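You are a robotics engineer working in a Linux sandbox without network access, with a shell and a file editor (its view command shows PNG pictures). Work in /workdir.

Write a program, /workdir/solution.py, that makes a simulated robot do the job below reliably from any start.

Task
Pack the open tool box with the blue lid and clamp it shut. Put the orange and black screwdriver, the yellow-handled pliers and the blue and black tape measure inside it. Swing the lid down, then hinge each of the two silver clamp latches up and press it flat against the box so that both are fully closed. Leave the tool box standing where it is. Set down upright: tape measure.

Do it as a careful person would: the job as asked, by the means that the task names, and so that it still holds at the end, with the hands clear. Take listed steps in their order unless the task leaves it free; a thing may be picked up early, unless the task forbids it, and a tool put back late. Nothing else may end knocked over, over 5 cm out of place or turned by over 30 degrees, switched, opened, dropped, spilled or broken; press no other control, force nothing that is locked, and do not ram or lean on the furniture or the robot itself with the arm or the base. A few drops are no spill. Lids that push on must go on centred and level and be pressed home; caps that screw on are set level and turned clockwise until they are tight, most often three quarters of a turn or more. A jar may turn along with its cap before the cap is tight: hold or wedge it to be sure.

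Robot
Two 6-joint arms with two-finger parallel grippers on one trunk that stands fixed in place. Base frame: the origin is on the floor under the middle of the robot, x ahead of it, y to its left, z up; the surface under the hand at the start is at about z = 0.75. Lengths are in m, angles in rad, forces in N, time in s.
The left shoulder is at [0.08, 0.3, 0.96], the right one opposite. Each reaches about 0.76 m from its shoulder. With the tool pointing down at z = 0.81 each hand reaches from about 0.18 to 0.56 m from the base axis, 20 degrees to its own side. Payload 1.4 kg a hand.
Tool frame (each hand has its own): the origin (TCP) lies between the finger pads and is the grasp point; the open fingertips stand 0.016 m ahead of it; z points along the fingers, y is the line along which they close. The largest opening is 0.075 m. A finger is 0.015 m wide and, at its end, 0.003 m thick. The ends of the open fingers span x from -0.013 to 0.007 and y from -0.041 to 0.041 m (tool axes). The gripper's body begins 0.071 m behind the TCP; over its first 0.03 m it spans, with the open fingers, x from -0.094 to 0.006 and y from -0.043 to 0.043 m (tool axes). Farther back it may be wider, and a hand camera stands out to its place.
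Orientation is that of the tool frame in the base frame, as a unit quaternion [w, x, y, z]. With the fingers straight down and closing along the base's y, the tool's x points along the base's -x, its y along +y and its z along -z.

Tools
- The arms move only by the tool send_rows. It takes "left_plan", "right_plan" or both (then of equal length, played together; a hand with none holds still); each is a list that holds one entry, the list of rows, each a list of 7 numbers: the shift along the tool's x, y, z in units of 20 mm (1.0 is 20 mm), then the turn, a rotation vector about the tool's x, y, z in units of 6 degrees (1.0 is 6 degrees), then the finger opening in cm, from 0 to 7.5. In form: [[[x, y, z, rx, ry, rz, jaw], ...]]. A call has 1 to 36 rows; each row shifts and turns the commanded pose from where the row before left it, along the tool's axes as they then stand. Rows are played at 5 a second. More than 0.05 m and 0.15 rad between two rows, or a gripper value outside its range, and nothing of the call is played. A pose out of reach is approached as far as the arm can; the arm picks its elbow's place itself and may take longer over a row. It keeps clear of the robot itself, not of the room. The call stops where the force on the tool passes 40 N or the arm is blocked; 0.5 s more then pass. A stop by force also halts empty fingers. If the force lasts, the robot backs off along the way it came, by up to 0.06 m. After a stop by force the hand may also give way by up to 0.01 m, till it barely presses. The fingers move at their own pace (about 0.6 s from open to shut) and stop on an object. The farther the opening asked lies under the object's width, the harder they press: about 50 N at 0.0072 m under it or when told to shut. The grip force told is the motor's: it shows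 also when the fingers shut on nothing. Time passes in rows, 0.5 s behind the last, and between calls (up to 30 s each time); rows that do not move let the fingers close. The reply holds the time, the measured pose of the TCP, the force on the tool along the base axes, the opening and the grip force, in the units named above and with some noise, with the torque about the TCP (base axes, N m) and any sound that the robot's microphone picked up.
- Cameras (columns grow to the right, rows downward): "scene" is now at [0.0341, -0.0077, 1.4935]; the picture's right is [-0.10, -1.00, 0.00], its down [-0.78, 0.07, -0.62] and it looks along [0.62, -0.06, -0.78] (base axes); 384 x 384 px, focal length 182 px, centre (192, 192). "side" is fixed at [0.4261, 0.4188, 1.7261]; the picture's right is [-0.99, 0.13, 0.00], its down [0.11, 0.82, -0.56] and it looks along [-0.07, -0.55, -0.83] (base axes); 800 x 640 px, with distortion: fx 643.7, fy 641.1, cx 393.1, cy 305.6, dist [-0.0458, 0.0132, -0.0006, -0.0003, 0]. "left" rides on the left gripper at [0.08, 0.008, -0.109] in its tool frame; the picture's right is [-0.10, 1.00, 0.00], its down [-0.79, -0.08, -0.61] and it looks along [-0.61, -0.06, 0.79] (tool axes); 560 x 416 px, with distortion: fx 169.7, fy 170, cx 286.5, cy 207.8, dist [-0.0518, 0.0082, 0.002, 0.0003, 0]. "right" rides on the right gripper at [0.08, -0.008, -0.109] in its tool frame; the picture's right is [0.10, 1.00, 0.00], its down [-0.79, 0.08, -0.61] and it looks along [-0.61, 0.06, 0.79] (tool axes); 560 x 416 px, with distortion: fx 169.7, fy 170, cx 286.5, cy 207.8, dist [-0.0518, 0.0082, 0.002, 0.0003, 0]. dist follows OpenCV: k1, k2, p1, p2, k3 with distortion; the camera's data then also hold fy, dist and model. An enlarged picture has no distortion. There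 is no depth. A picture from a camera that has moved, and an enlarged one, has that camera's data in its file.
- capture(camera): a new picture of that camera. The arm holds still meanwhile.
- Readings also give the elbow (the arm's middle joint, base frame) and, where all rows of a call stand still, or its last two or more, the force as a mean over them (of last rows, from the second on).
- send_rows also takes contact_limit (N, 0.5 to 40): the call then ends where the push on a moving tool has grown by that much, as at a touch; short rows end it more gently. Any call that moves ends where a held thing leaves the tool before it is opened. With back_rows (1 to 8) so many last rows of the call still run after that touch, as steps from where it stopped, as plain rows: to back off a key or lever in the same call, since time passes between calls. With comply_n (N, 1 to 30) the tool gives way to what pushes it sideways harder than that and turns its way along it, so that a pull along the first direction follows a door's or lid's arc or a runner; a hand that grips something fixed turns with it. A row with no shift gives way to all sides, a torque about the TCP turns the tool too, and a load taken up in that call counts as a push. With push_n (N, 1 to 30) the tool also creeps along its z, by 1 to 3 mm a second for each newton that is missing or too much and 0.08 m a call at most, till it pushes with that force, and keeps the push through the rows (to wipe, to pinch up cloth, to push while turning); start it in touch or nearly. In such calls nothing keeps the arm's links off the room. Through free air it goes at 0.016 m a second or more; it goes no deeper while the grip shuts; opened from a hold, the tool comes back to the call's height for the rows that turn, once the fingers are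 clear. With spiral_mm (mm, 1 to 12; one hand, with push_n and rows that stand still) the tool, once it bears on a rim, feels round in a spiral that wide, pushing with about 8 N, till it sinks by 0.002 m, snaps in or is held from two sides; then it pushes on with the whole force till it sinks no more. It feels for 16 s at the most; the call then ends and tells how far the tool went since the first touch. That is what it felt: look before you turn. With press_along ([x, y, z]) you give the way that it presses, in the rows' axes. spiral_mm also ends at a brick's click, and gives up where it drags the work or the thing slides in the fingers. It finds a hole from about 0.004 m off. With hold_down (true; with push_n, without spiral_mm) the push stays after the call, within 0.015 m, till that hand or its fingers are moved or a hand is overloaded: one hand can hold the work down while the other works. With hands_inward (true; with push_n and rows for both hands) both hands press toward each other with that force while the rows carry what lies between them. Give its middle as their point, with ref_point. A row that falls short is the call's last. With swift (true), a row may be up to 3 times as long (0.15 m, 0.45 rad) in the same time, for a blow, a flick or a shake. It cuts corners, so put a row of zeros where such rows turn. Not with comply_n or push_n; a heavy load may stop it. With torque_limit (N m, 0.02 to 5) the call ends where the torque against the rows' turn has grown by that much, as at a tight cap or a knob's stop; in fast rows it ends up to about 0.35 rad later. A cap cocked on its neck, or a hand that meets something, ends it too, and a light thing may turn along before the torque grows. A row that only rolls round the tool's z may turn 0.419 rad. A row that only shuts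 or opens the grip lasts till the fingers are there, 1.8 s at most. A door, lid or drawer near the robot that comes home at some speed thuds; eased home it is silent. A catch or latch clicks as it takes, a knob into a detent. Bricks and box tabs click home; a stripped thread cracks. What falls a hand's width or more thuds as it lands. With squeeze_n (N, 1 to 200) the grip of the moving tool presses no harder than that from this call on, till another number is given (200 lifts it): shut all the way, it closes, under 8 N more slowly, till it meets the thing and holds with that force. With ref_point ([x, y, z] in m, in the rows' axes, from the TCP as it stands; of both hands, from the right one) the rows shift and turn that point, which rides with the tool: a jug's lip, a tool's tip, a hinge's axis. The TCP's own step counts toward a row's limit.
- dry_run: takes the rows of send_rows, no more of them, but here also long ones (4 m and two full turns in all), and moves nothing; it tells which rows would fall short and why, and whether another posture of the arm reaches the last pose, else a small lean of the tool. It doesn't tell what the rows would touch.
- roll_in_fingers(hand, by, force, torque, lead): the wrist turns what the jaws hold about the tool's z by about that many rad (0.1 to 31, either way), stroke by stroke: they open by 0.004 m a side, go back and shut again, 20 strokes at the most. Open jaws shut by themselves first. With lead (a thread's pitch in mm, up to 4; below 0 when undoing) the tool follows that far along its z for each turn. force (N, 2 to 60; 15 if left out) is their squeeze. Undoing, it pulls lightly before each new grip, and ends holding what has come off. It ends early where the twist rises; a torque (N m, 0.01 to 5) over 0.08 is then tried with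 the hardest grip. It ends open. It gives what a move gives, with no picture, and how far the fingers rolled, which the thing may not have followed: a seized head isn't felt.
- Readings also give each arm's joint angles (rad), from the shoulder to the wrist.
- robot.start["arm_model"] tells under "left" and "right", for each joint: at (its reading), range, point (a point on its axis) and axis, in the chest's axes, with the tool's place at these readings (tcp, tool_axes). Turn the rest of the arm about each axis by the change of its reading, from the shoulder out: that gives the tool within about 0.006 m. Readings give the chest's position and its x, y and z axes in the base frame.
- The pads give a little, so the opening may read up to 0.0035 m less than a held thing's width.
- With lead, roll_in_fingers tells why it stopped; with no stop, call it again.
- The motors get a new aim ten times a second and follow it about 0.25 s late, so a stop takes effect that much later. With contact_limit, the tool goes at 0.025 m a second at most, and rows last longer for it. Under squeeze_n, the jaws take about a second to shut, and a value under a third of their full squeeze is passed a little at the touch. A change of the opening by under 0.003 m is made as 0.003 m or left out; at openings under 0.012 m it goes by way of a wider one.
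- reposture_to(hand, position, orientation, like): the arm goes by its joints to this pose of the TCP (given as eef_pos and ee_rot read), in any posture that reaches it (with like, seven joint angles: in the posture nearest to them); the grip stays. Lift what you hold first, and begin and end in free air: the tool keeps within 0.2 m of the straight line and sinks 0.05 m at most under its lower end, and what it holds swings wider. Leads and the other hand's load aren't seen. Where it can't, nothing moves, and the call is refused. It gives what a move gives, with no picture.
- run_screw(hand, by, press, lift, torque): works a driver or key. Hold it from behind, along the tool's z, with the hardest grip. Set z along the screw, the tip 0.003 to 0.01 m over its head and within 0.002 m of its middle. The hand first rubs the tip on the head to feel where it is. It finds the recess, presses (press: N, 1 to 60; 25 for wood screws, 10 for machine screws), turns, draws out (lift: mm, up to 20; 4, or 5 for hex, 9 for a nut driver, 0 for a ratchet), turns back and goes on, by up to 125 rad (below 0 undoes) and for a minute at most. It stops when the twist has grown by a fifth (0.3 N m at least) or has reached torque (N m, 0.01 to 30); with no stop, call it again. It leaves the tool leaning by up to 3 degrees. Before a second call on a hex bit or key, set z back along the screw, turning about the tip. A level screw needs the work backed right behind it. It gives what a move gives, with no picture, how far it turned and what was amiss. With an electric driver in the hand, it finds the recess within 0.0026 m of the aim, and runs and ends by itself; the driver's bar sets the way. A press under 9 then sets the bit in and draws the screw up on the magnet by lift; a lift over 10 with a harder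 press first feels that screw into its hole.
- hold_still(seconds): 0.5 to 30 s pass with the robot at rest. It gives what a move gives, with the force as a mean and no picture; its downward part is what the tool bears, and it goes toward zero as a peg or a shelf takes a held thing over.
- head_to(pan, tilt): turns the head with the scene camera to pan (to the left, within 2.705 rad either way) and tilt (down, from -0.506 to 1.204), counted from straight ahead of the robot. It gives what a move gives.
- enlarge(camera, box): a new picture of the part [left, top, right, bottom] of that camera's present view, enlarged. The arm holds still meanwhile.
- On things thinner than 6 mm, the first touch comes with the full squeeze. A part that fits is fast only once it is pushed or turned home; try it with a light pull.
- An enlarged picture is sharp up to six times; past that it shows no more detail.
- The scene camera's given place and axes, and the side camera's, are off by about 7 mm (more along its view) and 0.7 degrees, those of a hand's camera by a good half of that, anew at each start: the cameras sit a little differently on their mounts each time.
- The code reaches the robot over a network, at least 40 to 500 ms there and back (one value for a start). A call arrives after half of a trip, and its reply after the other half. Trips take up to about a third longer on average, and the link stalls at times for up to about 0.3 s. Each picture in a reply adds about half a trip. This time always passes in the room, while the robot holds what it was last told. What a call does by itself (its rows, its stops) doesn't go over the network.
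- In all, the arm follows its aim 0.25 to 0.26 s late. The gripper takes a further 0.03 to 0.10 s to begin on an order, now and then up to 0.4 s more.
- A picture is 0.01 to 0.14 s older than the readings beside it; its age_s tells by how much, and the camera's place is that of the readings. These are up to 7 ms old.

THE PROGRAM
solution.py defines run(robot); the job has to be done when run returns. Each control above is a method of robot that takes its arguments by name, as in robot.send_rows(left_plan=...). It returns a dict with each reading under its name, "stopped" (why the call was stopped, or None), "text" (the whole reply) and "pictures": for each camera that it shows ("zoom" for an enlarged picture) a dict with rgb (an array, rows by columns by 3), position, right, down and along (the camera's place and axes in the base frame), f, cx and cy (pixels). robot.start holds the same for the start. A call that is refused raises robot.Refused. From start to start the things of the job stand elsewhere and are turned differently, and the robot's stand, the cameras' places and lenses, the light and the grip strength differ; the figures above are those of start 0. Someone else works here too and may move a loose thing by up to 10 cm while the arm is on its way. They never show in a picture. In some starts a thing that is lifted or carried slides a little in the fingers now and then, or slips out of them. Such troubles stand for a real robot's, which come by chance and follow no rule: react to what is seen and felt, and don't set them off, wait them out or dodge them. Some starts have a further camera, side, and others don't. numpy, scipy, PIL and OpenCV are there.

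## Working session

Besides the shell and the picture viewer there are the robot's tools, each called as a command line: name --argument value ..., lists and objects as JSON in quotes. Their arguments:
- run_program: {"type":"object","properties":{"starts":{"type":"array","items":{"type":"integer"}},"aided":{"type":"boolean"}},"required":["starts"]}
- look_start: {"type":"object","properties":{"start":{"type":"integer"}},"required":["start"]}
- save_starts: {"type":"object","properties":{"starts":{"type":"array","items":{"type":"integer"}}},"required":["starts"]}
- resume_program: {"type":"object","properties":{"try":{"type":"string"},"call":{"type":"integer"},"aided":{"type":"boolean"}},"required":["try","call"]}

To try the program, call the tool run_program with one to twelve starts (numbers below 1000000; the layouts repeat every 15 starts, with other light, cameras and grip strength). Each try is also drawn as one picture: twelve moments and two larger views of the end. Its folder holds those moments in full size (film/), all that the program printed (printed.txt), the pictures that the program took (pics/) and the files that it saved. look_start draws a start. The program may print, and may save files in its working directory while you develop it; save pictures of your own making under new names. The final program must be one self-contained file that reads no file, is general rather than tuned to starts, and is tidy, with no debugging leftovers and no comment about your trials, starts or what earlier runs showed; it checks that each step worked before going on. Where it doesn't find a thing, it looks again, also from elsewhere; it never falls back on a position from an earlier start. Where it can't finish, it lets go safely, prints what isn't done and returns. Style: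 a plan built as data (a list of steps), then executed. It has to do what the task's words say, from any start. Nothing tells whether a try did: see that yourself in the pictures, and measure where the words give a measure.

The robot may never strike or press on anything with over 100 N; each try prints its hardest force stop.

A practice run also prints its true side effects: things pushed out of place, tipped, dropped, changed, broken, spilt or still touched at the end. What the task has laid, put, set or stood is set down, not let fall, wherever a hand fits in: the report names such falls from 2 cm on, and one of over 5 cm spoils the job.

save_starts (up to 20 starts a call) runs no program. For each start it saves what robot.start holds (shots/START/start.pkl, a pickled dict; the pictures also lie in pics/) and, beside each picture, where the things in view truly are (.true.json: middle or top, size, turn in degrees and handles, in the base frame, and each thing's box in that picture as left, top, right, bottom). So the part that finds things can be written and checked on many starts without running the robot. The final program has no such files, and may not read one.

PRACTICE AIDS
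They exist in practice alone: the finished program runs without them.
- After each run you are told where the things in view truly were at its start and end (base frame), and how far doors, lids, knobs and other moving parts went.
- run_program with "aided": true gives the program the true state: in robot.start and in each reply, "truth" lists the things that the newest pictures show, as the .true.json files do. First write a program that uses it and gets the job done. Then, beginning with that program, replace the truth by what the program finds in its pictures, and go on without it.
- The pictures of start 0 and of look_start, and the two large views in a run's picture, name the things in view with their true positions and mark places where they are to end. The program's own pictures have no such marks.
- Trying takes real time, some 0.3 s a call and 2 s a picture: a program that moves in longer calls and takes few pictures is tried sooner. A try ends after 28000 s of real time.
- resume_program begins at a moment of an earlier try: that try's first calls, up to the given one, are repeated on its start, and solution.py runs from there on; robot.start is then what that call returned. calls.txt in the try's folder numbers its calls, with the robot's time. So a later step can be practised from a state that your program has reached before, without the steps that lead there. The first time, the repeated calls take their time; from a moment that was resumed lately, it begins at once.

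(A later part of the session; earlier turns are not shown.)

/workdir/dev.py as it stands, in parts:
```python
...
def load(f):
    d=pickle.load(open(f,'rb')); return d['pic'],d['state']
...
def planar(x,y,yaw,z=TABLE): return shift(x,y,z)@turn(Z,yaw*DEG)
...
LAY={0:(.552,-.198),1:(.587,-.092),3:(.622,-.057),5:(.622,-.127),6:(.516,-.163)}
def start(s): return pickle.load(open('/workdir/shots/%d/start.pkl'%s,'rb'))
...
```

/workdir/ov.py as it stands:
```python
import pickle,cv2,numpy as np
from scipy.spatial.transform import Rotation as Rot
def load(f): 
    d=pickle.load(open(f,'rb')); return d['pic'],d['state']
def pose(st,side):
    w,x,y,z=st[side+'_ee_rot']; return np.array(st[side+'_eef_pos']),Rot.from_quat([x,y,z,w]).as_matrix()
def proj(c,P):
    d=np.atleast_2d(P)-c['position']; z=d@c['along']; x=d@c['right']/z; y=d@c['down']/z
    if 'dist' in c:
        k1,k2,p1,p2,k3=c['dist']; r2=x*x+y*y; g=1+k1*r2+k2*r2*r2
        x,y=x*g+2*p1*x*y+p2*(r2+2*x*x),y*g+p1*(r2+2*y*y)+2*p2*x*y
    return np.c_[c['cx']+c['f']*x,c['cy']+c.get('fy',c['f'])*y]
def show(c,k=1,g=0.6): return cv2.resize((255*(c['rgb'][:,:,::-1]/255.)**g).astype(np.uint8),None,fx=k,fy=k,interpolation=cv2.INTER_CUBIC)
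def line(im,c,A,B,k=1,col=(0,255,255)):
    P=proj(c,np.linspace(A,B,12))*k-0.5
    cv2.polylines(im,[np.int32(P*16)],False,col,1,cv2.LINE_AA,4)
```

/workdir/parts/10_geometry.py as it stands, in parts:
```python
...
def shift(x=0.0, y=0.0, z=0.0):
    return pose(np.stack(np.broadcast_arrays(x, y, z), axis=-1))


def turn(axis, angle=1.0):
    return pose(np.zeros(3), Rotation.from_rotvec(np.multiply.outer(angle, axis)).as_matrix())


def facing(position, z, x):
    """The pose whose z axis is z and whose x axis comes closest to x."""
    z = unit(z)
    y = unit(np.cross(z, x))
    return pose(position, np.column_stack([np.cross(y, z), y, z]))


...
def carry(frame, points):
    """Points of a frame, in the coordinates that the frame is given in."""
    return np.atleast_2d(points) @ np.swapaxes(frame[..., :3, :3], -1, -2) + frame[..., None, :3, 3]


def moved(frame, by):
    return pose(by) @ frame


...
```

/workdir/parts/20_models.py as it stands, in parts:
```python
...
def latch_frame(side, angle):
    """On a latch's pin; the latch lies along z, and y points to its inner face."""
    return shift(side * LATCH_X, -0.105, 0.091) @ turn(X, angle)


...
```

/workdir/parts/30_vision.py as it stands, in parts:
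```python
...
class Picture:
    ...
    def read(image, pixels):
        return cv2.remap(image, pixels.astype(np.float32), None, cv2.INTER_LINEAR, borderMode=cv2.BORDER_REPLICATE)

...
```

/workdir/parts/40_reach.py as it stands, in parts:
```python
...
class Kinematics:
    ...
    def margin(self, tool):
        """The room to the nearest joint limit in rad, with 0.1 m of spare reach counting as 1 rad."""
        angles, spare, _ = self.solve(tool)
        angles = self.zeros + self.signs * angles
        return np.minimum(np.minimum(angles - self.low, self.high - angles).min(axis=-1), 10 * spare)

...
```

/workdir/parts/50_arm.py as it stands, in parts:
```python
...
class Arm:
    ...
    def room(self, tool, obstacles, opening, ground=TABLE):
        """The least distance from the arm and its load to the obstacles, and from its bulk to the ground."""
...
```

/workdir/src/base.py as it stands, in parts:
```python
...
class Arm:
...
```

```bash
cd /workdir; cat parts/30_vision.py parts/40_reach.py
```

```text
# ---------------------------------------------------------------------------------------------
# Vision: the outlines of coloured models are fitted to the edges in a picture.
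# ---------------------------------------------------------------------------------------------

ON_TABLE = (0.03, 0.03, 0, 0, 0, 0.4)


def ramp(value, low, high):
    return np.clip((value - low) / (high - low), 0, 1)


class Picture:
    """A picture with its camera, and maps of how far each pixel has each colour."""

    def __init__(self, data, camera=None):
        axes = np.column_stack([data[key] for key in ('right', 'down', 'along')])
        self.camera = facing(data['position'], axes[:, 2], axes[:, 0]) if camera is None else camera
        self.focal = np.array([data['f'], data.get('fy', data['f'])])
        self.centre = np.array([data['cx'], data['cy']]) - 0.5
        self.distortion = np.array(data.get('dist', np.zeros(5)), float)
        self.size = np.array(data['rgb'].shape[1::-1])
        rgb = cv2.GaussianBlur(np.asarray(data['rgb'], np.float32), (0, 0), 0.7)
        light = rgb.mean(axis=2)
        greyish = np.ptp(rgb, axis=2) < 0.3 * light
        self.rgb = rgb / np.median(rgb[greyish & (light >= np.percentile(light[greyish], 85))], axis=0)
        red, green, blue = np.moveaxis(np.log(self.rgb + 0.06), 2, 0)
        light = self.rgb.mean(axis=2)
        bluish, warm = ramp(blue - red, 0.15, 0.4), ramp(red - blue, 0.25, 0.55) * ramp(light, 0.1, 0.25)
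        plain, reddish = (1 - bluish) * (1 - warm), ramp(red - green, 0.2, 0.35)
        self.maps = {'blue': bluish,
                     'azure': bluish * ramp(2 * (blue - green) - (green - red), 0.15, 0.35),
                     'yellow': warm * (1 - reddish),
                     'orange': warm * reddish * ramp(green - blue, 0.05, 0.2),
                     'dark': plain * ramp(light, 0.55, 0.3),
                     'light': plain * ramp(light, 0.3, 0.55)}

    @property
    def eye(self):
        return self.camera[:3, 3]

    def pixels(self, points):
        """Where points of the room show. Points far out of view get a pixel outside the picture."""
        x, y, z = np.moveaxis((points - self.eye) @ self.camera[:3, :3], -1, 0)
        hidden = 2.4 * z < np.hypot(x, y) + 0.01
        x, y = x / np.where(hidden, 1, z), y / np.where(hidden, 1, z)
        k1, k2, p1, p2, k3 = self.distortion
        r2 = x * x + y * y
        gain = 1 + r2 * (k1 + r2 * (k2 + r2 * k3))
        bent = np.stack([x * gain + 2 * p1 * x * y + p2 * (r2 + 2 * x * x),
                         y * gain + 2 * p2 * x * y + p1 * (r2 + 2 * y * y)], axis=-1)
        return np.where(hidden[..., None], -1e4, self.centre + self.focal * bent)

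    def points_at(self, pixels, height):
        """The points at a given height that show at these pixels."""
        flat = cv2.undistortPoints(((pixels - self.centre) / self.focal)[:, None], np.eye(3), self.distortion)
        rays = np.column_stack([flat[:, 0], np.ones(len(pixels))]) @ self.camera[:3, :3].T
        return self.eye + rays * (height - self.eye[2]) / np.minimum(rays[:, 2:], -1e-3)

    def shows(self, pixels):
        return np.all((pixels > 3) & (pixels < self.size - 4), axis=-1)

    @staticmethod
    def read(image, pixels):
        return cv2.remap(image, pixels.astype(np.float32), None, cv2.INTER_LINEAR, borderMode=cv2.BORDER_REPLICATE)

    def edges(self, pixels, normals, colour, reach):
        """How far along each normal the colour ends, and how clear that edge is (0 to 1)."""
        gap = 5
        offsets = np.arange(-2 * reach - gap, 2 * reach + gap + 1) / 2
        track = pixels[:, None] + offsets[:, None] * normals[:, None]
        share, rgb = self.read(self.maps[colour], track), np.sqrt(self.read(self.rgb, track))
        ending = np.clip(share[:, :-2 * gap] - share[:, 2 * gap:], 0, 1)
        contrast = np.linalg.norm(rgb[:, gap + 1:1 - gap] - rgb[:, gap - 1:-1 - gap], axis=2)
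        offsets = offsets[gap:-gap]
        merit = ending * contrast * np.exp(-0.7 * (offsets / reach) ** 2)
        best = merit.argmax(axis=1)
        peak = (np.abs(np.arange(len(offsets)) - best[:, None]) <= 2) * merit ** 2 + 1e-15
        return peak @ offsets / peak.sum(axis=1), ending[np.arange(len(best)), best]


def visible_outline(picture, solids, frame, screens, spacing):
    """Yields (solid, points, ways) for the stretches of a model's outline that the camera sees."""
    eye = carry(inverse(frame), picture.eye)[0]
    for solid in solids:
        if solid.colour is None:
            continue
        points, ways = solid.outline(eye, spacing)
        seen = picture.shows(picture.pixels(carry(frame, points)))
        beyond = points + 1.5 / picture.focal[0] * np.cross(points - eye, ways)
        for other in solids:
            if other is not solid:
                seen &= other.entry(eye, beyond) > (1e9 if other.colour == solid.colour else 0.97)
        for screen in screens:
            seen &= screen.entry(picture.eye, carry(frame, points)) > 1
        if seen.any():
            yield solid, points[seen], ways[seen]


class Fit:
    """A model's pose, fitted to the edges in a picture.

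    slack: how far the pose may be off, as shifts along and turns about the room's axes; the turns
    go about the pivot. support: the share of the model's visible outline that the picture bears out.
    """

    def __init__(self, picture, solids, guess, slack, screens=(), pivot=None, reach=0.02):
        self.pose, self.support, self.count = guess, 0.0, 0
        middle = carry(guess, np.vstack([solid.corners for solid in solids]))
        distance = np.linalg.norm(middle - picture.eye, axis=1).mean()
        spacing = np.clip(np.ptp(middle, axis=0).max() / distance / 40, 2 / picture.focal[0], 0.03)
        widest = max(reach / distance * picture.focal[0], 3)
        about = pose(guess[:3, 3] if pivot is None else pivot)
        slack, amounts = np.array(slack, float), np.zeros(6)
        for span in np.geomspace(widest, 3, 7).round().astype(int):
            matches = self.match(picture, solids, screens, spacing, span)
            if len(matches) < 8:
                self.support = 0.0
                return
            points, normals, goals, clarity = matches[:, :3], matches[:, 3:5], matches[:, 5], matches[:, 6]
            for _ in range(3):
                trials = (amounts + np.vstack([np.zeros(6), 1e-3 * np.eye(6)])) * slack
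                poses = nudged(about, trials[:, :3], trials[:, 3:]) @ inverse(about) @ guess
                misses = np.sum(picture.pixels(carry(poses, points)) * normals, axis=2) - goals
                slopes, miss = (misses[1:] - misses[0]).T / 1e-3, misses[0]
                scale, prior = span / 3, len(miss) / 40
                weight = clarity / (1 + (miss / scale) ** 2) ** 2 / scale ** 2 * (np.abs(slopes).max(axis=1) < 1e3)
                amounts -= np.linalg.solve(slopes.T * weight @ slopes + prior * np.eye(6),
                                           slopes.T @ (weight * miss) + prior * amounts)
            self.pose = nudged(about, *np.split(amounts * slack, 2)) @ inverse(about) @ guess
            self.count = len(miss)
            self.support = np.mean((np.abs(miss) < max(1.5, 0.0015 / distance * picture.focal[0])) & (clarity > 0.3))

    def match(self, picture, solids, screens, spacing, span):
        """Rows of: outline point, its normal in the picture, the edge's place along it, its clarity."""
        rows = [np.zeros((0, 7))]
        for solid, points, ways in visible_outline(picture, solids, self.pose, screens, spacing):
            pixels = picture.pixels(carry(self.pose, points))
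            along = unit(picture.pixels(carry(self.pose, points + 1e-5 * ways)) - pixels + 1e-12)
            normals = along[:, ::-1] * [-1, 1]
            offsets, clarity = picture.edges(pixels, normals, solid.colour, span)
            rows.append(np.column_stack([points, normals, np.sum(pixels * normals, axis=1) + offsets, clarity]))
        return np.vstack(rows)


def best_fit(picture, solids, guesses, slack, screens=(), pivot=None, reach=0.02):
    """The fit with the most support from several guesses, polished."""
    fits = [Fit(picture, solids, guess, slack, screens, pivot, reach) for guess in guesses]
    best = max(fits, key=lambda fit: fit.support * np.sqrt(fit.count))
    return Fit(picture, solids, best.pose, slack, screens, pivot, reach / 2)


def search_picture(picture, solids, mark, accept, screens=()):
    """Fits a model that rests on the table to each patch of its mark's colour; gives the best fit."""
    colour, middle = mark
    height = TABLE + middle[2]
    rows, columns = np.nonzero(picture.maps[colour] > 0.6)
    if len(rows) < 8:
        return None
    pixels = np.column_stack([columns, rows])[::1 + len(rows) // 3000].astype(float)
    points = picture.points_at(pixels, height)
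    points = points[accept(points)]
    size = np.ptp(np.vstack([solid.corners for solid in solids if solid.colour == colour]), axis=0).max()
    fits = []
    while len(points) >= 8 and len(fits) < 4:
        seeds = points[::1 + len(points) // 100]
        near = np.linalg.norm(points - seeds[:, None], axis=2) < size
        patch = near[near.sum(axis=1).argmax()]
        guesses = pose(points[patch].mean(axis=0)) @ turn(Z, np.arange(12) * 30 * DEG) @ pose(-np.array(middle))
        fits.append(best_fit(picture, solids, guesses, ON_TABLE, screens, reach=0.25 * size))
        points = points[~patch]
    return max(fits, key=lambda fit: fit.support * np.sqrt(fit.count), default=None)


# ---------------------------------------------------------------------------------------------
# Reach and clearance
# ---------------------------------------------------------------------------------------------

WIDE = 0.075
DOWN = facing(np.zeros(3), -Z, -X)


def dot(a, b):
    return np.sum(a * b, axis=-1)


class Kinematics:
    """Closed-form inverse kinematics of one arm, with its sizes taken from the robot's own model."""

    def __init__(self, model, chest):
        points, axes = np.array(model['point']) + chest, np.array(model['axis'])
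        tool = facing(np.array(model['tcp']) + chest, *np.array(model['tool_axes'])[[2, 0]])
        wrist = points[6] + axes[6] * dot(points[5] - points[6], axes[6])
        joints = [0, 1, 3, 4, 5, 6]
        self.base = np.append(points[0, :2], points[1, 2])
        self.shoulder = np.linalg.norm(points[1] - self.base)
        self.upper, self.fore, self.link = np.linalg.norm(np.diff([*points[[1, 3, 4]], wrist], axis=0), axis=1)
        self.wrist = carry(inverse(tool), wrist)[0]
        self.signs = np.round([axes[0, 2], -1, -1, -1, axes[5, 0], -axes[6, 2]])
        self.zeros = np.array(model['at'])[joints] - self.signs * self.solve(tool)[0]
        self.low, self.high = np.array(model['range'])[joints].T

    def solve(self, tool):
        """The joints' angles, the reach to spare, and the places of elbow, forearm's end and wrist motor."""
        wrist, z = carry(tool, self.wrist)[..., 0, :], tool[..., :3, 2]
        out = unit((wrist - self.base) * [1, 1, 0])
        across = np.cross(Z, out)
        link = unit(z - dot(z, across)[..., None] * across)
        shoulder, end = self.base + self.shoulder * out, wrist - self.link * link
        far, high = dot(end - shoulder, out), (end - shoulder)[..., 2]
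        span = np.hypot(far, high)
        bend = (self.upper ** 2 + span ** 2 - self.fore ** 2) / (2 * self.upper * span)
        upper = np.arctan2(high, far) + np.arccos(np.clip(bend, -1, 1))
        fore = np.arctan2(high - self.upper * np.sin(upper), far - self.upper * np.cos(upper))
        back = np.cross(across, link)
        angles = np.stack([np.arctan2(out[..., 1], out[..., 0]), upper, wrap(fore - upper),
                           wrap(np.arctan2(link[..., 2], dot(link, out)) - fore),
                           np.arcsin(np.clip(dot(z, across), -1, 1)),
                           np.arctan2(dot(np.cross(z, back), tool[..., :3, 0]), dot(back, tool[..., :3, 0]))], -1)
        elbow = shoulder + self.upper * (np.cos(upper)[..., None] * out + np.sin(upper)[..., None] * Z)
        return angles, self.upper + self.fore - span, np.stack([elbow, end, wrist - 0.07 * back], axis=-2)

    def margin(self, tool):
        """The room to the nearest joint limit in rad, with 0.1 m of spare reach counting as 1 rad."""
        angles, spare, _ = self.solve(tool)
        angles = self.zeros + self.signs * angles
        return np.minimum(np.minimum(angles - self.low, self.high - angles).min(axis=-1), 10 * spare)

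    def balls(self, tool, opening):
        """Centres and radii of balls that cover the hand and the forearm."""
        hand = hand_balls(opening)
        mix = np.array([[0.75, 0.25, 0], [0.5, 0.5, 0], [0.25, 0.75, 0], [0, 1, 0], [0, 0, 1]])
        centres = np.concatenate([carry(tool, hand[:, :3]), mix @ self.solve(tool)[2]], axis=-2)
        return centres, np.append(hand[:, 3], [0.045, 0.045, 0.045, 0.05, 0.045])


def hand_balls(opening):
    """Rows of (x, y, z, radius) in the tool frame; the bulky parts include a margin."""
    finger = [(0.003 - 0.001 * k, opening / 2 + radius - 0.001, z, radius, 0.003 + slant)
              for k, (z, radius, slant) in enumerate([(0.013, 0.0025, 0), (0.005, 0.0035, 0.007),
                                                      (-0.005, 0.0055, 0.015), (-0.018, 0.008, 0.025),
                                                      (-0.035, 0.011, 0.042), (-0.058, 0.015, 0.072)])]
    fingers_ = [(x, side * y, z, radius) for side in (-1, 1) for front, y, z, radius, slant in finger
                for x in np.linspace(front, -slant, 2 + int(slant / 0.022))]
    body = [(x, y, -0.083, 0.027) for x in (-0.012, -0.044, -0.076) for y in (-0.028, 0, 0.028)]
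    rest = [(-0.044, 0, -0.12, 0.04), (-0.044, 0, -0.166, 0.045), (0.015, 0, -0.125, 0.02),
            (0.05, 0, -0.125, 0.02), (0.088, 0, -0.117, 0.03)]
    return np.array(fingers_ + body + rest)


class Obstacle:
    """A cuboid to keep clear of."""

    def __init__(self, frame, xs, ys, zs):
        low, high = np.array([xs, ys, zs]).T
        self.inward, self.half = inverse(frame @ pose((low + high) / 2)), (high - low) / 2

    def distance(self, points):
        beyond = np.abs(self.inward[:3, :3] @ points.reshape(-1, 3).T + self.inward[:3, 3:]) - self.half[:, None]
        distance = np.sqrt(np.sum(np.maximum(beyond, 0) ** 2, axis=0)) + np.minimum(beyond.max(axis=0), 0)
        return distance.reshape(points.shape[:-1])


PLATFORM = Obstacle(np.eye(4), (-0.07, 0.18), (-0.42, 0.42), (0.815, 0.89))
WALLS = [((-BOX_X, BOX_X), (side * BOX_Y - WALL * (side > 0), side * BOX_Y + WALL * (side < 0)), (0, RIM))
         for side in (-1, 1)] + [
        ((side * BOX_X - WALL * (side > 0), side * BOX_X + WALL * (side < 0)), (-BOX_Y, BOX_Y), (0, RIM))
         for side in (-1, 1)]


def box_obstacles(box, lid, latches):
    return [Obstacle(box, *wall) for wall in WALLS] + [
        Obstacle(box @ lid_frame(lid), (-BOX_X, BOX_X), (-0.202, 0), (0, LID_THICK)),
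        Obstacle(box @ lid_frame(lid), (-0.07, 0.07), (-0.112, -0.092), (0, 0.085))] + [
        Obstacle(box @ latch_frame(side, angle), (-0.025, 0.025), (-0.023, 0.004), (-0.005, 0.052))
        for side, angle in zip((-1, 1), latches)]


def thing_obstacles(thing, place):
    groups = [[solid.corners for solid in thing.solids if (solid.colour is None) == plain] for plain in (False, True)]
    return [Obstacle(place, *zip(corners.min(axis=0), corners.max(axis=0)))
            for corners in (np.vstack(group) for group in groups if group)]


def clearance(centres, radii, obstacles):
    least = np.ones(centres.shape[:-2])
    for obstacle in obstacles:
        least = np.minimum(least, (obstacle.distance(centres) - radii).min(axis=-1))
    return least
```

```bash
cd /workdir; cat parts/50_arm.py parts/60_planning.py; cat t.py dev.py
```

```text
# ---------------------------------------------------------------------------------------------
# The arms
# ---------------------------------------------------------------------------------------------

class Trouble(Exception):
    """Something did not go as planned. The step is taken up again from what is seen."""


class Arm:
    """One arm with its camera. Poses given to it are true ones: it allows for the error of its readings."""

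    def __init__(self, robot, side):
        start = robot.start
        self.robot, self.side = robot, side
        self.kinematics = Kinematics(start['arm_model'][side], np.array(start['chest position']))
        self.take(start)
        self.aim, self.jaw = self.reading, WIDE
        self.error, self.lag = np.zeros((2, 3)), np.zeros((2, 3))
        self.mount = inverse(self.reading) @ Picture(start['pictures'][side]).camera
        self.mount_error, self.mount_support = np.eye(4), 0.0
        self.load = np.zeros((0, 4))
        outward = np.sign(self.kinematics.base[1])
        self.rest = pose(self.kinematics.base + [0.31, 0.04 * outward, 0.04]) @ turn(Y, -15 * DEG) @ DOWN

    def take(self, reply):
        w, x, y, z = reply[self.side + '_ee_rot']
        self.reading = pose(reply[self.side + '_eef_pos'], Rotation.from_quat([x, y, z, w]).as_matrix())
        self.opening, self.text = float(reply[self.side + '_opening']), reply.get('text', '')

    @property
    def pose(self):
        return nudged(self.reading, *self.error)

    def as_read(self, tool):
        return nudged(tool, *-self.error)

    def margin(self, tool):
        return self.kinematics.margin(self.as_read(tool))

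    def room(self, tool, obstacles, opening, ground=TABLE):
        """The least distance from the arm and its load to the obstacles, and from its bulk to the ground."""
        centres, radii = self.kinematics.balls(tool, opening)
        above = np.where(radii > 0.009, centres[..., 2] - radii - ground + 0.01, 1).min(axis=-1)
        room = np.minimum(above, clearance(centres, radii, obstacles))
        if len(self.load):
            room = np.minimum(room, clearance(carry(tool, self.load[:, :3]), self.load[:, 3], obstacles))
        return room

    def rating(self, tool, obstacles, opening, allowance=0.0):
        """1 or more where a pose has ample reach and room, below 0 where it cannot be taken."""
        rating = self.margin(tool) / 0.25
        near = rating > -0.5
        rating[near] = np.minimum(rating[near], (self.room(tool[near], obstacles, opening) + allowance) / 0.015)
        return rating

    def play(self, aims, **options):
        """Sends one row for each commanded pose."""
        heard = ''
        for first in range(0, len(aims), 36):
            chunk = np.array([self.aim, *aims[first:first + 36]])
            by, spin = (np.einsum('ni,nij->nj', step, chunk[:-1, :3, :3])
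                        for step in difference(chunk[:-1], chunk[1:]))
            rows = np.column_stack([by / 0.02, spin / (6 * DEG), np.full(len(by), min(100 * self.jaw, 7.5))])
            reply = self.robot.send_rows(**{self.side + '_plan': [rows.tolist()]}, **options)
            self.take(reply)
            heard += self.text
            if reply['stopped']:
                self.aim, self.lag = self.reading, np.zeros((2, 3))
                raise Trouble(f'the {self.side} arm stopped: {reply["stopped"]}')
            self.aim = chunk[-1]
        self.text = heard

    def move(self, *goals, step=0.03):
        """Goes through the goals in straight lines, by at most a step in each row."""
        aims = [self.aim]
        for goal in goals:
            aims.extend(between(aims[-1], nudged(self.as_read(goal), *self.lag), step, min(0.13, 8 * step)))
        self.play(aims[1:])

    def settle(self, goal, tolerance=0.0015, rounds=4, weights=(1, 1, 1)):
        """Aims beyond the goal until the soft joints have really brought the hand there."""
        for _ in range(rounds):
            by, spin = difference(self.pose, goal)
            by = by * weights
            if np.linalg.norm(by) < tolerance and np.linalg.norm(spin) < 10 * tolerance:
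                break
            self.lag = np.clip(self.lag + 0.9 * np.array([by, spin]), [[-0.03], [-0.15]], [[0.03], [0.15]])
            self.move(goal, step=0.02)

    def grip(self, opening, force=200, rows=3):
        self.jaw = opening
        self.play([self.aim] * rows, squeeze_n=force)

    def look(self, zoom=None):
        """A picture from the hand, with its camera where it is believed to be."""
        reply = (self.robot.capture(camera=self.side) if zoom is None
                 else self.robot.enlarge(camera=self.side, box=zoom))
        picture = Picture(next(iter(reply['pictures'].values())))
        self.reading = picture.camera @ inverse(self.mount)
        picture.camera = self.pose @ self.mount_error @ self.mount
        return picture

    def screens(self):
        return hand_screens(self.pose, self.opening)

    def find_mount(self):
        """Finds out how the camera really sits on the hand, from where the open fingers show."""
        picture = self.look(zoom=[180, 140, 380, 290])
        fit = Fit(picture, fingers(self.opening), self.pose, [0.005] * 3 + [0] * 3, reach=0.012)
        if fit.support > self.mount_support:
            self.mount_support = fit.support
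            self.mount_error = inverse(fit.pose) @ self.pose @ self.mount_error

    def sight(self, solids, frame, screens=()):
        """Corrects the error of the readings by how a thing of known place shows. Gives the picture."""
        picture, screens = self.look(), self.screens() + list(screens)
        about = pose(picture.eye)
        spins = 4 * DEG * np.vstack([np.zeros(3), np.eye(3), -np.eye(3)])
        guesses = nudged(about, np.zeros(3), spins) @ inverse(about) @ frame
        wrist = carry(self.pose, self.kinematics.wrist)[0]
        fit = best_fit(picture, solids, guesses, [0.01] * 3 + [0.06] * 3, screens, wrist, reach=0.03)
        correction = frame @ inverse(fit.pose)
        error = np.array(difference(self.reading, correction @ self.pose))
        picture.sighted = (fit.support > 0.4 and fit.count > 30
                           and np.linalg.norm(error[0]) < 0.05 and np.linalg.norm(error[1]) < 12 * DEG)
        if picture.sighted:
            self.error, picture.camera = error, correction @ picture.camera
        return picture


# ---------------------------------------------------------------------------------------------
# Planning
# ---------------------------------------------------------------------------------------------

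def search(cost, bounds, count, climbers):
    """The cheapest point within the bounds that ever fewer climbers, with ever shorter steps, find."""
    random = np.random.default_rng(0)
    low, high = np.array(bounds, float).T
    points = random.uniform(low, high, (count, len(low)))
    costs = cost(points)
    for stride, keep in zip(np.geomspace(0.15, 0.008, 14), np.geomspace(climbers, 2, 14).astype(int)):
        points = points[np.argsort(costs)[:keep], None]
        steps = random.normal(size=(keep, max(12, 3 * climbers // keep), len(low)))
        steps[:, 0] = 0
        tries = np.clip(points + stride * (high - low) * steps, low, high)
        costs = cost(tries.reshape(-1, len(low))).reshape(keep, -1)
        points, costs = tries[np.arange(keep), costs.argmin(axis=1)], costs.min(axis=1)
    return points[costs.argmin()]


def shortfall(*ratings):
    """A cost that grows as ratings fall below ample."""
    return sum(np.maximum(1.4 - rating, 0) ** 2 for rating in ratings)


def route(arm, start, goal, obstacles, opening):
    """Poses that lead from start to goal: up and out, across above the table's clutter, down and in."""
    share = np.linspace(0, 1, 11)[1:, None]

    def paths(points):
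        first, last = (nudged(end, part[:, :3], part[:, 3:] @ np.eye(3)[:2])[:, None]
                       for end, part in ((start, points[:, :5]), (goal, points[:, 5:10])))
        by, spin = difference(first, last)
        long_way = points[:, None, 13:] > 0.8
        spin = spin * np.where(long_way, 1 - 2 * np.pi / np.linalg.norm(spin + 1e-9, axis=2, keepdims=True), 1)
        across = nudged(first, share * by + np.sin(np.pi * share) * points[:, None, 10:13], share * spin)
        legs = [nudged(a, *(share[1::2] * d for d in difference(a, b))) for a, b in ((start, first), (last, goal))]
        return np.concatenate([legs[0], across, legs[1]], axis=1), np.linalg.norm(spin[:, 0], axis=1)

    def cost(points):
        poses, spin = paths(points)
        ground = TABLE + np.array([0.0] * 4 + [0.07] * 11 + [0.0] * 5)
        room = arm.room(poses, obstacles, opening, ground[:, None])
        room = np.minimum(room, np.where(ground > TABLE, poses[..., 2, 3] - ground, 1))
        length = np.linalg.norm(np.diff(poses[..., :3, 3], axis=1), axis=2).sum(axis=1)
        length += np.linalg.norm(points[:, :3], axis=1) / 5
        turning = spin + np.abs(points[:, [3, 4, 8, 9]]).sum(axis=1)
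        return shortfall(arm.margin(poses) / 0.15, room / 0.025).sum(axis=1) + 12 * length + 0.8 * turning

    via = [(-0.06, 0.06), (-0.06, 0.06), (0, 0.2), (-0.35, 0.35), (-0.35, 0.35)]
    best = search(cost, via + via + [(-0.12, 0.12), (-0.12, 0.12), (0, 0.12), (0, 1)], count=300, climbers=12)
    path = paths(best[None])[0][0]
    ends = np.array([start, goal])
    if (arm.margin(path).min() < min(arm.margin(ends).min(), 0.05) - 0.05
            or arm.room(path, obstacles, opening).min() < min(arm.room(ends, obstacles, opening).min(), 0.005) - 0.005):
        raise Trouble(f'no clear way for the {arm.side} arm')
    return path


def grasps(thing, points):
    """The tool's pose in the thing's frame as it closes, and as it holds, from (flip, tilt, lean, along)."""
    flip, tilt, lean, along = points[:, :4].T
    hand = turn(Y, tilt) @ turn(Z, flip) @ shift(z=0.016) @ DOWN
    tips = shift(along, 0, thing.tip_height + 0.005 * np.abs(np.sin(tilt)))
    if not thing.upright:
        held = tips @ turn(X, lean) @ hand
        return held, held
    # Flat sides line up with the pads, so the closing fingers rock the thing onto its outer edge.
    edge = shift(0, -np.sign(lean) * thing.width / 2, 0)
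    return edge @ turn(X, lean) @ inverse(edge) @ tips @ hand, tips @ hand


@dataclass
class Transfer:
    """A way to move a thing: the grasp in its frame, and where it is to rest and the tool to be for that."""
    arm: Arm
    grasp: np.ndarray
    held: np.ndarray
    rest: np.ndarray
    release: np.ndarray
    rating: float
    cost: float


def plan_transfer(arm, flip, thing, place, obstacles, area, bounds, merit):
    """The best grasp of a thing at its place, together with a resting pose within bounds in the area's frame.

    Without a place, any grasp will do. merit(rests) gives a further rating and a cost of resting poses.
    """
    balls = np.array(thing.balls)

    def judge(points):
        grasp, held = grasps(thing, points)
        x, y, yaw, rock = points[:, 4:].T
        rest = area @ shift(x, y) @ turn(Z, yaw)
        release = rest @ shift(z=0.015) @ turn(X, rock) @ shift(z=-0.015) @ held
        rest_rating, rest_cost = merit(rest)
        ratings = [arm.rating(release, obstacles, thing.width + 0.016),
                   arm.margin(moved(release, 0.12 * Z)) / 0.25 + 0.7,
                   clearance(carry(rest, balls[:, :3]), balls[:, 3], obstacles) / 0.015, rest_rating]
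        if place is not None:
            ratings.append(arm.rating(place @ grasp, obstacles, thing.opening, 0.01 * thing.upright))
        style = 0.2 * points[:, 1] ** 2 + 0.03 * (rock / thing.rock) ** 2 + 0.03 * (points[:, 2] / thing.lean) ** 2
        return grasp, held, rest, release, np.min(ratings, axis=0), shortfall(*ratings) + style + rest_cost

    limits = [(flip, flip), (-45 * DEG, 45 * DEG), (-thing.lean, thing.lean), (-0.006, 0.006),
              *bounds, (-4, 4), (-thing.rock, thing.rock)]
    best = search(lambda points: judge(points)[-1], limits, count=3000, climbers=50)
    return Transfer(arm, *(value[0] for value in judge(best[None])))


def plan_packing(arms, thing, place, obstacles, box, spot, reserved, bare):
    """A transfer into the box or, where no grasp serves both ends, to the table for a better grasp.

    spot: where in the box the thing's middle would best lie. reserved: room kept for other things.
    bare(points) tells where the table is free.
    """
    balls = np.array(thing.balls)

    def options(start, area, bounds, merit):
        return sorted((plan_transfer(arm, flip, thing, start, obstacles, area, bounds, merit)
                       for arm in arms for flip in (0, np.pi)), key=lambda transfer: transfer.cost)

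    def in_box(rest):
        centres = carry(rest, balls[:, :3])
        off_spot = centres.mean(axis=1) - carry(box, [*spot, 0])
        return 1 + clearance(centres, balls[:, 3], reserved) / 0.03, 40 * dot(off_spot[:, :2], off_spot[:, :2])

    floor, inside = box @ shift(z=WALL), [(-BOX_X, BOX_X), (-BOX_Y, BOX_Y)]
    direct = options(place, floor, inside, in_box)[0]
    if direct.rating > 0.7:
        return direct
    sequels = options(None, floor, inside, in_box)

    def on_table(rest):
        rating = np.max([np.minimum(sequel.rating, sequel.arm.rating(rest @ sequel.grasp, obstacles, thing.opening))
                         for sequel in sequels], axis=0)
        return np.minimum(rating, 2 - 8 * (1 - bare(carry(rest, balls[:, :3] * [1.2, 2, 0]))).mean(axis=1)), 0

    staged = options(place, box, [(-0.26, 0.12), (-0.32, -0.13)], on_table)[0]
    return staged if staged.rating > direct.rating + 0.15 else direct
from dev import *
for f in('50_arm','60_planning'): exec(open('parts/%s.py'%f).read())
class R: start=start(0)
arms=[Arm(R,s) for s in('left','right')]
rel={SCREWDRIVER:shift(-.23,-.144)@turn(Z,-np.pi/2),PLIERS:shift(-.236,.2)@turn(Z,-np.pi/2),TAPE:shift(-.2305,0)@turn(Z,-np.pi/2)}
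spots={SCREWDRIVER:(.05,.06),PLIERS:(.04,-.03),TAPE:(-.135,-.01)}
def uv(B,T): l=inverse(B)@T; return l[:2,3].round(3),round(heading(l)/DEG)
for s in map(int,sys.argv[1:]):
    B=planar(*LAY[s],-45); places={t:B@r for t,r in rel.items()}
    for th in (SCREWDRIVER,PLIERS,TAPE):
      for n in range(3):
        obs=box_obstacles(B,LID_OPEN,(LATCH_OPEN,)*2)+[PLATFORM]+[o for t,p in places.items() if t is not th for o in thing_obstacles(t,p)]
        t0=time.time(); res=[] if th is TAPE else [Obstacle(B,(-.19,-.085),(-.06,.03),(-.1,.1))]
        T=plan_packing(arms,th,places[th],obs,B,spots[th],res,lambda p:np.ones(p.shape[:-1]))
        print(s,th.name,T.arm.side,'rating %.2f cost %.2f'%(T.rating,T.cost),'tool z in thing',T.grasp[:3,2].round(2),'rest',*uv(B,T.rest),'%.1fs'%(time.time()-t0))
        a=T.arm; t0=time.time(); hover=moved(places[th]@T.grasp,.035*Z)
        for nm,p,q,w in(('in',a.rest,hover,th.opening),('carry',moved(places[th]@T.grasp,.025*Z),moved(T.release,.02*Z),th.width),('out',moved(T.release,.04*Z),a.rest,th.width+.016)):
            b=np.array(th.balls); a.load=np.c_[carry(inverse(T.held),b[:,:3]),b[:,3]] if nm=='carry' else np.zeros((0,4))
            try:
                path=route(a,p,q,obs,w); print('     ',nm,'margin %.2f room %.3f top %.2f len %.2f'%(a.margin(path).min(),a.room(path,obs,w).min(),path[:,2,3].max(),np.linalg.norm(np.diff(path[:,:3,3],axis=0),axis=1).sum()),end='')
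            except Trouble as e: print('     ',nm,e,end='')
        print(' %.1fs'%(time.time()-t0)); places[th]=T.rest
        if T.rest[2,3]>.752: break
import pickle,glob,json,sys,time
for _f in ('10_geometry','20_models','30_vision','40_reach'): exec(open('/workdir/parts/%s.py'%_f).read())
from rect import stack
np.set_printoptions(precision=4,suppress=True,linewidth=200)
def load(f):
    d=pickle.load(open(f,'rb')); return d['pic'],d['state']
def tool(st,side):
    w,x,y,z=st[side+'_ee_rot']; return pose(st[side+'_eef_pos'],Rotation.from_quat([x,y,z,w]).as_matrix())
def canvas(pic,k=2,g=.6): return cv2.resize((255*np.clip(pic.rgb[:,:,::-1]*.75,0,1)**g).astype(np.uint8),None,fx=k,fy=k,interpolation=cv2.INTER_CUBIC)
def draw(im,pic,solids,frame,k=2,col=(0,255,255),screens=()):
    for s,p,w in visible_outline(pic,solids,frame,screens,3/pic.focal[0]):
        for q in (pic.pixels(carry(frame,p))+.5)*k-.5: cv2.circle(im,(int(q[0]*16),int(q[1]*16)),14,col,-1,cv2.LINE_AA,4)
    return im
def planar(x,y,yaw,z=TABLE): return shift(x,y,z)@turn(Z,yaw*DEG)
def dd(a,b):
    s,r=difference(a,b); return 'mm %s deg %s'%((s*1e3).round(1),(r/DEG).round(1))
LAY={0:(.552,-.198),1:(.587,-.092),3:(.622,-.057),5:(.622,-.127),6:(.516,-.163)}
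def start(s): return pickle.load(open('/workdir/shots/%d/start.pkl'%s,'rb'))
def kins(s=0):
    st=start(s); return {k:Kinematics(st['arm_model'][k],np.array(st['chest position'])) for k in('left','right')}
```

View /workdir/start0/pics/000_side.png

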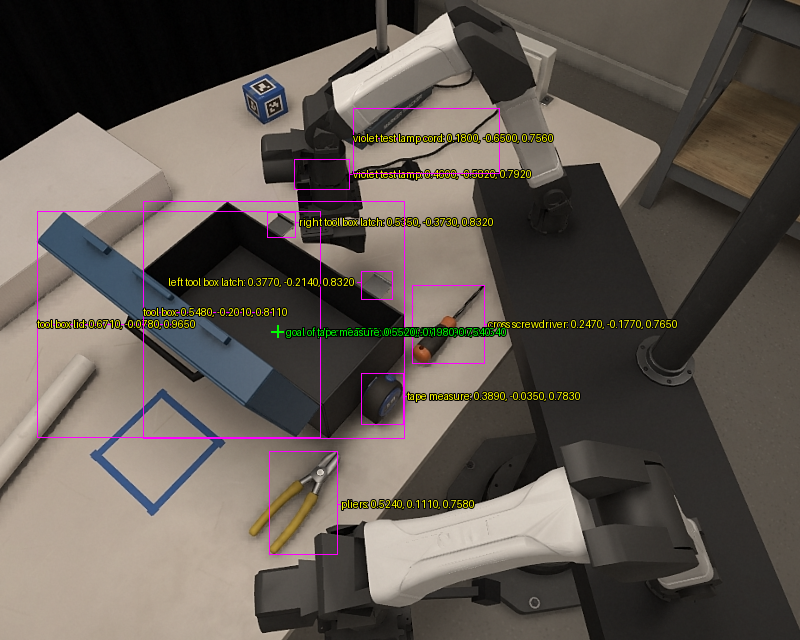

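```bash
cd /workdir; cat tile.py rect.py; ls runs shots/6 shots/6/pics; cat src/e2.py; cat src/e6.py; cat shots/6/pics/000_scene.true.json | head -c 3000
```

```text
import sys,cv2,numpy as np,os
out=sys.argv[1];cols=int(sys.argv[2]);H=int(sys.argv[3]);g=float(os.environ.get('G',1))
ims=[]
for f in sys.argv[4:]:
    im=cv2.imread(f);sc=H/im.shape[0]
    im=cv2.resize(im,None,fx=sc,fy=sc,interpolation=cv2.INTER_AREA if sc<1 else cv2.INTER_CUBIC)
    im=(255*(im/255.)**g).astype(np.uint8)
    cv2.putText(im,os.path.basename(f)[:-4],(5,16),0,0.5,(0,255,255),1); ims.append(im)
h=max(i.shape[0] for i in ims);w=max(i.shape[1] for i in ims)
rows=-(-len(ims)//cols);M=np.zeros((rows*h,cols*w,3),np.uint8)
for k,i in enumerate(ims): M[k//cols*h:k//cols*h+i.shape[0],k%cols*w:k%cols*w+i.shape[1]]=i
cv2.imwrite(out,M)
import numpy as np,cv2
from ov import *
def rect(c,o,ex,ey,xr,yr,k=4,g=0.6,step=10):
    xs=np.arange(xr[0]*k,xr[1]*k)/k; ys=np.arange(yr[1]*k,yr[0]*k,-1)/k
    X,Y=np.meshgrid(xs,ys); P=np.array(o)+(X.reshape(-1,1)*ex+Y.reshape(-1,1)*ey)/1e3
    uv=(proj(c,P)-.5).astype(np.float32).reshape(*X.shape,2)
    im=cv2.remap(show(c,1,g),uv[...,0],uv[...,1],cv2.INTER_CUBIC); o2=im.copy()
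    for x in range(-500,500,step):
        if xr[0]<=x<xr[1]:
            i=int((x-xr[0])*k); cv2.line(o2,(i,0),(i,len(ys)),(0,0,255) if x%50==0 else (255,255,0),1)
            if x%(2*step)==0: cv2.putText(im,str(x),(i+1,12),0,.4,(0,0,255));cv2.putText(o2,str(x),(i+1,12),0,.4,(0,0,255))
        if yr[0]<=x<yr[1]:
            j=int((yr[1]-x)*k); cv2.line(o2,(0,j),(len(xs),j),(0,0,255) if x%50==0 else (255,255,0),1)
            if x%(2*step)==0: cv2.putText(im,str(x),(1,j-1),0,.4,(0,0,255));cv2.putText(o2,str(x),(1,j-1),0,.4,(0,0,255))
    return cv2.addWeighted(im,.7,o2,.3,0)
def stack(ims,cols):
    h=max(i.shape[0] for i in ims);w=max(i.shape[1] for i in ims); M=np.zeros((-(-len(ims)//cols)*h,cols*w,3),np.uint8)
    for k,i in enumerate(ims): M[k//cols*h:k//cols*h+i.shape[0],k%cols*w:k%cols*w+i.shape[1]]=i
    return M
runs:
003_start5
004_start6
005_start6
006_start1
007_start1
008_start1
009_start1
010_start1
011_start1
012_start1
013_start1
014_start4

shots/6:
pics
start.pkl

shots/6/pics:
000_left.json
000_left.png
000_left.true.json
000_right.json
000_right.png
000_right.true.json
000_scene.json
000_scene.png
000_scene.true.json
000_side.json
000_side.png
000_side.true.json
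def lidpose(B,a,back=0,r=.16,n=.025):
    a=np.radians(a); er,en=B.lid_axes(a); f=np.radians(20); z=B.u*np.cos(f)-er*np.sin(f); x=np.cross(en,z); d=np.radians(15)
    z=z*np.cos(d)-en*np.sin(d)*np.cos(a); return B.lid(a,-.19,r,n)-back*unit(z),frame(z,x)
def run(robot):
    g=Rig(robot); g.views=dict(robot.start['pictures']); L,R=g.left,g.right; B=true_box(g)
    p0,R0=L.aim
    L.go((p0+[0,0,.12],R0),lidpose(B,105,.08)); L.tell('pre')
    g.snap('h0','left')
    L.go(lidpose(B,105),step=.01); L.tell('in'); g.snap('h1','left')
    prev=105
    for a in(95,85,75,60,45,30,15,8):
        L.go(*[lidpose(B,b) for b in np.linspace(prev,a,5)[1:]],step=.01); prev=a
        t0=tstate(g); g.snap('s%d'%a,'scene'); p,Q=L.pose
        print(a,t0[0][0],tstate(g),((p-L.aim[0])*1e3).round(1),L.rd('ft_force'))
    g.snap('h2','left'); g.zoom('z2','side',L.pose[0],.15)
    L.go(lidpose(B,8,.06),step=.004); L.tell('out'); g.snap('s0','scene'); print(tstate(g))
    g.snap('h3','left'); g.zoom('z3','side',B.at(0,0,.1),.2); g.zoom('z4','scene',B.at(0,0,.1),.26);g.zoom('z5','scene',B.at(-.11,-.11,.11),.08)
def run(robot):
    g=Rig(robot); L,R=g.left,g.right
    g.views={c:g.snap('v'+c,c) for c in('scene','side')}
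    B=true_box(g)
    L.go((L.pose[0]+.05*UP,L.pose[1]),(L.pose[0]+.1*UP+[-.1,.15,0],L.pose[1]))
    th=np.radians(40); z=B.v*np.cos(th)-UP*np.sin(th); y=B.v*np.sin(th)+UP*np.cos(th)
    P=B.at(.112,-.129,.137)+y*.0235+z*(.012-.016)
    for sx in(1,-1): print(R.kin.margin(P,frame(z,sx*B.u)))
    Q=frame(z,-B.u)
    R.go((R.aim[0]+[0,0,.03]-.03*B.v,R.aim[1]),(B.at(.112,-.129,.137)+y*.0235-.05*z,Q),jaw=.072); R.tell('pre')
    R.go((P,Q),step=.005); R.go((2*P-R.pose[0],Q)); R.tell('in')
    g.snap('h0','right',[180,100,390,256]); g.zoom('z0','scene',B.at(.112,-.11,.15),.06)
    for f in(8,15,25,35,200):
        R.go(jaw=0,still=5,squeeze_n=f); print(tstate(g),end=''); R.tell(f)
        g.snap('h%d'%f,'right',[180,100,390,256])
    R.go(jaw=.072,still=3); R.go((P-.05*z,Q)); print(tstate(g)); g.zoom('z1','scene',B.at(.112,-.11,.15),.06)
{"time_s": 0.0, "things": [{"name": "cross screwdriver", "centre": [0.212, -0.141, 0.765], "size": [0.204, 0.034, 0.031], "yaw": -135.0, "tilt": 0, "foot_top_z": [0.75, 0.781], "handles": [[0.252, -0.101, 0.765]], "box": [205, 233, 235, 260]}, {"name": "tool box", "top": [0.516, -0.163, 0.754], "size": [0.376, 0.18], "yaw": -45.0}, {"name": "pliers", "centre": [0.489, 0.146, 0.758], "size": [0.173, 0.04, 0.016], "yaw": -135.0, "tilt": 1, "foot_top_z": [0.748, 0.767], "handles": [[0.523, 0.169, 0.757]], "box": [144, 186, 173, 205]}, {"name": "tape measure", "centre": [0.353, 0.001, 0.783], "size": [0.072, 0.032, 0.067], "yaw": -135.0, "tilt": 1, "foot_top_z": [0.75, 0.817], "box": [181, 210, 198, 229]}, {"name": "tool box lid", "centre": [0.636, -0.043, 0.965], "handles": [[0.631, -0.048, 1.076]], "moves": "turns", "axis": [-0.71, 0.71, 0.0], "pivot": [0.588, -0.091, 0.874], "now": 105.0, "shut_open": [0.0, 105.0], "box": [152, 95, 235, 187]},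 {"name": "left tool box latch", "centre": [0.341, -0.179, 0.832], "handles": [[0.329, -0.192, 0.824]], "moves": "turns", "axis": [0.71, -0.71, 0.0], "pivot": [0.363, -0.158, 0.841], "now": 90.0, "shut_open": [0.0, 90.0], "box": [224, 207, 242, 221]}, {"name": "right tool box latch", "centre": [0.5, -0.337, 0.832], "handles": [[0.487, -0.35, 0.824]], "moves": "turns", "axis": [0.71, -0.71, 0.0], "pivot": [0.521, -0.316, 0.841], "now": 90.0, "shut_open": [0.0, 90.0], "box": [259, 177, 269, 188]}, {"name": "tool box", "centre": [0.513, -0.166, 0.811], "size": [0.4, 0.209, 0.123], "yaw": -45.0, "tilt": 0, "foot_top_z": [0.75, 0.873], "box": [177, 140, 266, 231]}, {"name": "violet test lamp", "centre": [0.425, -0.546, 0.792], "size": [0.072, 0.122, 0.083], "yaw": 97.0, "tilt": 0, "foot_top_z": [0.75, 0.833], "box": [296, 183, 314, 216]}, {"name": "test lamp switch", "centre": [0.393, -0.55, 0.779], "handles": [[0.406, -0.548, 0.779]], "moves": "turns", "axis": [-0.12, 0.99, 0.0], "pivot": [0.393, -0.55, 0.778], "now": 7.0, "shut_open": [-7.0, 7.0]}, {"name": "tracker power switch", "centre": [0.315, -0.668, 0.8], "handles": [[0.306, -0.659, 0.804]], "moves": "turns", "axis": [-0.71, -0.71, 0.0], "pivot": [0.315, -0.668, 0.799], "now": -7.0, "shut_open": [-7.0, 7.0]}, {"name": "violet test lamp cord", "centre": [0.145, -0.615, 0.756], "corners": [[0.374, -0.513, 0.76], [0.374, -0.513, 0.76], [-0.042, -0.735, 0.774], [-0.042, -0.735, 0.781]], "top_z": 0.795, "box": [305, 213, 384, 302]}, {"name": "log key", "centre": [0.279, -0.704, 0.798], "handles": [[0.279, -0.704, 0.804]], "moves": "slides", "axis": [0.0, 0.0, -1.0], "now": -0.0, "shut_open": [0.0, 0.005]}]}
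```

```bash
cd /workdir; cat > t2.py <<'EOF'
from dev import *
for f in('50_arm','60_planning'): exec(open('parts/%s.py'%f).read())
class R: start=start(0)
arms=[Arm(R,s) for s in('left','right')]
for s in LAY:
    B=planar(*LAY[s],-45)
    for side in(-1,1):
        for a in arms:
            out=[]
            for sx in(1,-1):
              for th in(25,35,45):
                row=[]
                for yaw in(-20,0,20):
                    t=th*DEG; z=Y*np.cos(t)-Z*np.sin(t); y=Y*np.sin(t)+Z*np.cos(t)
                    T=B@shift(side*LATCH_X,-.12,.13)@turn(Z,yaw*DEG)@facing(y*.036-.016*z,z,sx*X)
                    P=np.array([T,moved(T,-.04*B[:3,1])])
                    row.append('%5.2f'%min(a.margin(P).min(),10*a.room(P,[PLATFORM],.07).min()))
                out.append('x%+d t%d'%(sx,th)+''.join(row))
            if any(float(o[-10:-5])>-.2 for o in out): print(s,side,a.side[0],' | '.join(out))
            out=[]
            for sx in(1,-1):
              for th in(30,45,60,75):
                t=th*DEG; z=Y*np.cos(t)-Z*np.sin(t)
                P=np.array([B@facing(carry(latch_frame(side,an*DEG),[0,-.008,.05])[0]-.008*z,z,sx*Z) for an in(90,20)])
                out.append('%d:%5.2f'%(sx*th,min(a.margin(P).min(),10*a.room(P,[PLATFORM],.07).min())))
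            if any(float(o[-5:])>0 for o in out): print('      pinch',a.side[0],' '.join(out))
EOF
python3 t2.py; python3 -c "
import pickle;s=pickle.load(open('/workdir/shots/0/start.pkl','rb'));print(s['arm_model']['right']['range'])"
```

```text
0 -1 r x+1 t25 0.02 0.06-0.65 | x+1 t35 0.19 0.01-0.60 | x+1 t45 0.38-0.01-0.54 | x-1 t25 0.15 0.39 0.42 | x-1 t35 0.31 0.52 0.61 | x-1 t45 0.48 0.66 0.79
      pinch r 30:-0.47 45:-0.38 60:-0.37 75:-0.42 -30: 0.24 -45: 0.45 -60: 0.55 -75: 0.76
0 1 r x+1 t25 0.08-0.43-1.08 | x+1 t35-0.00-0.49-1.01 | x+1 t45-0.05-0.51-1.05 | x-1 t25 0.70 0.46 0.08 | x-1 t35 0.83 0.64 0.13 | x-1 t45 0.97 0.67 0.08
      pinch r 30:-0.06 45: 0.03 60: 0.03 75:-0.01 -30: 0.49 -45: 0.83 -60: 0.65 -75: 0.31
1 -1 r x+1 t25 0.30 0.25 0.00 | x+1 t35 0.47 0.32-0.07 | x+1 t45 0.64 0.30-0.10 | x-1 t25 0.28 0.43 0.62 | x-1 t35 0.45 0.58 0.77 | x-1 t45 0.52 0.76 0.92
      pinch r 30:-0.83 45:-0.75 60:-0.73 75:-0.73 -30: 0.40 -45: 0.64 -60: 0.90 -75: 0.69
1 1 r x+1 t25 0.28-0.05-0.67 | x+1 t35 0.23-0.14-0.69 | x+1 t45 0.19-0.19-0.68 | x-1 t25 0.76 0.62 0.42 | x-1 t35 0.83 0.76 0.31 | x-1 t45 0.88 0.70 0.14
      pinch r 30:-0.42 45:-0.29 60:-0.25 75:-0.26 -30: 0.49 -45: 0.89 -60: 0.54 -75: 0.05
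3 -1 r x+1 t25 0.50 0.38 0.08 | x+1 t35 0.64 0.35-0.00 | x+1 t45 0.66 0.33-0.05 | x-1 t25 0.45 0.59 0.69 | x-1 t35 0.48 0.74 0.82 | x-1 t45 0.48 0.80 0.96
      pinch r 30:-0.87 45:-0.81 60:-0.78 75:-0.78 -30: 0.49 -45: 0.83 -60: 1.02 -75: 0.58
3 1 r x+1 t25 0.33 0.04-0.48 | x+1 t35 0.29-0.05-0.55 | x+1 t45 0.26-0.11-0.57 | x-1 t25 0.71 0.69 0.29 | x-1 t35 0.77 0.75 0.08 | x-1 t45 0.81 0.43-0.12
      pinch r 30:-0.52 45:-0.39 60:-0.33 75:-0.34 -30: 0.49 -45: 0.72 -60: 0.21 -75:-0.30
5 -1 r x+1 t25 0.34 0.25-0.15 | x+1 t35 0.50 0.20-0.23 | x+1 t45 0.52 0.17-0.25 | x-1 t25 0.38 0.57 0.54 | x-1 t35 0.55 0.72 0.71 | x-1 t45 0.62 0.89 0.87
      pinch r 30:-0.72 45:-0.63 60:-0.59 75:-0.60 -30: 0.49 -45: 0.74 -60: 1.02 -75: 0.65
5 1 r x+1 t25 0.23-0.12-0.79 | x+1 t35 0.17-0.22-0.79 | x+1 t45 0.13-0.27-0.77 | x-1 t25 0.80 0.58-0.00 | x-1 t35 0.88 0.58-0.14 | x-1 t45 0.77 0.30-0.28
      pinch r 30:-0.35 45:-0.22 60:-0.18 75:-0.19 -30: 0.49 -45: 0.63 -60: 0.18 -75:-0.27
6 -1 r x+1 t25-0.03-0.02-0.37 | x+1 t35 0.15 0.15-0.36 | x+1 t45 0.33 0.18-0.32 | x-1 t25 0.01 0.21 0.45 | x-1 t35 0.19 0.35 0.62 | x-1 t45 0.36 0.50 0.71
      pinch r 30:-0.63 45:-0.55 60:-0.54 75:-0.59 -30: 0.09 -45: 0.11 -60: 0.20 -75: 0.46
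6 1 r x+1 t25 0.13-0.36-0.98 | x+1 t35 0.06-0.42-1.08 | x+1 t45 0.02-0.44-0.99 | x-1 t25 0.73 0.48 0.40 | x-1 t35 0.86 0.65 0.45 | x-1 t45 0.99 0.82 0.45
      pinch r 30:-0.12 45:-0.03 60:-0.02 75:-0.07 -30: 0.49 -45: 0.85 -60: 0.78 -75: 0.50
[[-2.58309, 3.01942], [-1.53589, 2.05949], [0.0, 0.0], [0.03491, 3.05433], [-1.53589, 1.53589], [0.03491, 3.10669], [-2.05949, 2.05949]]
```

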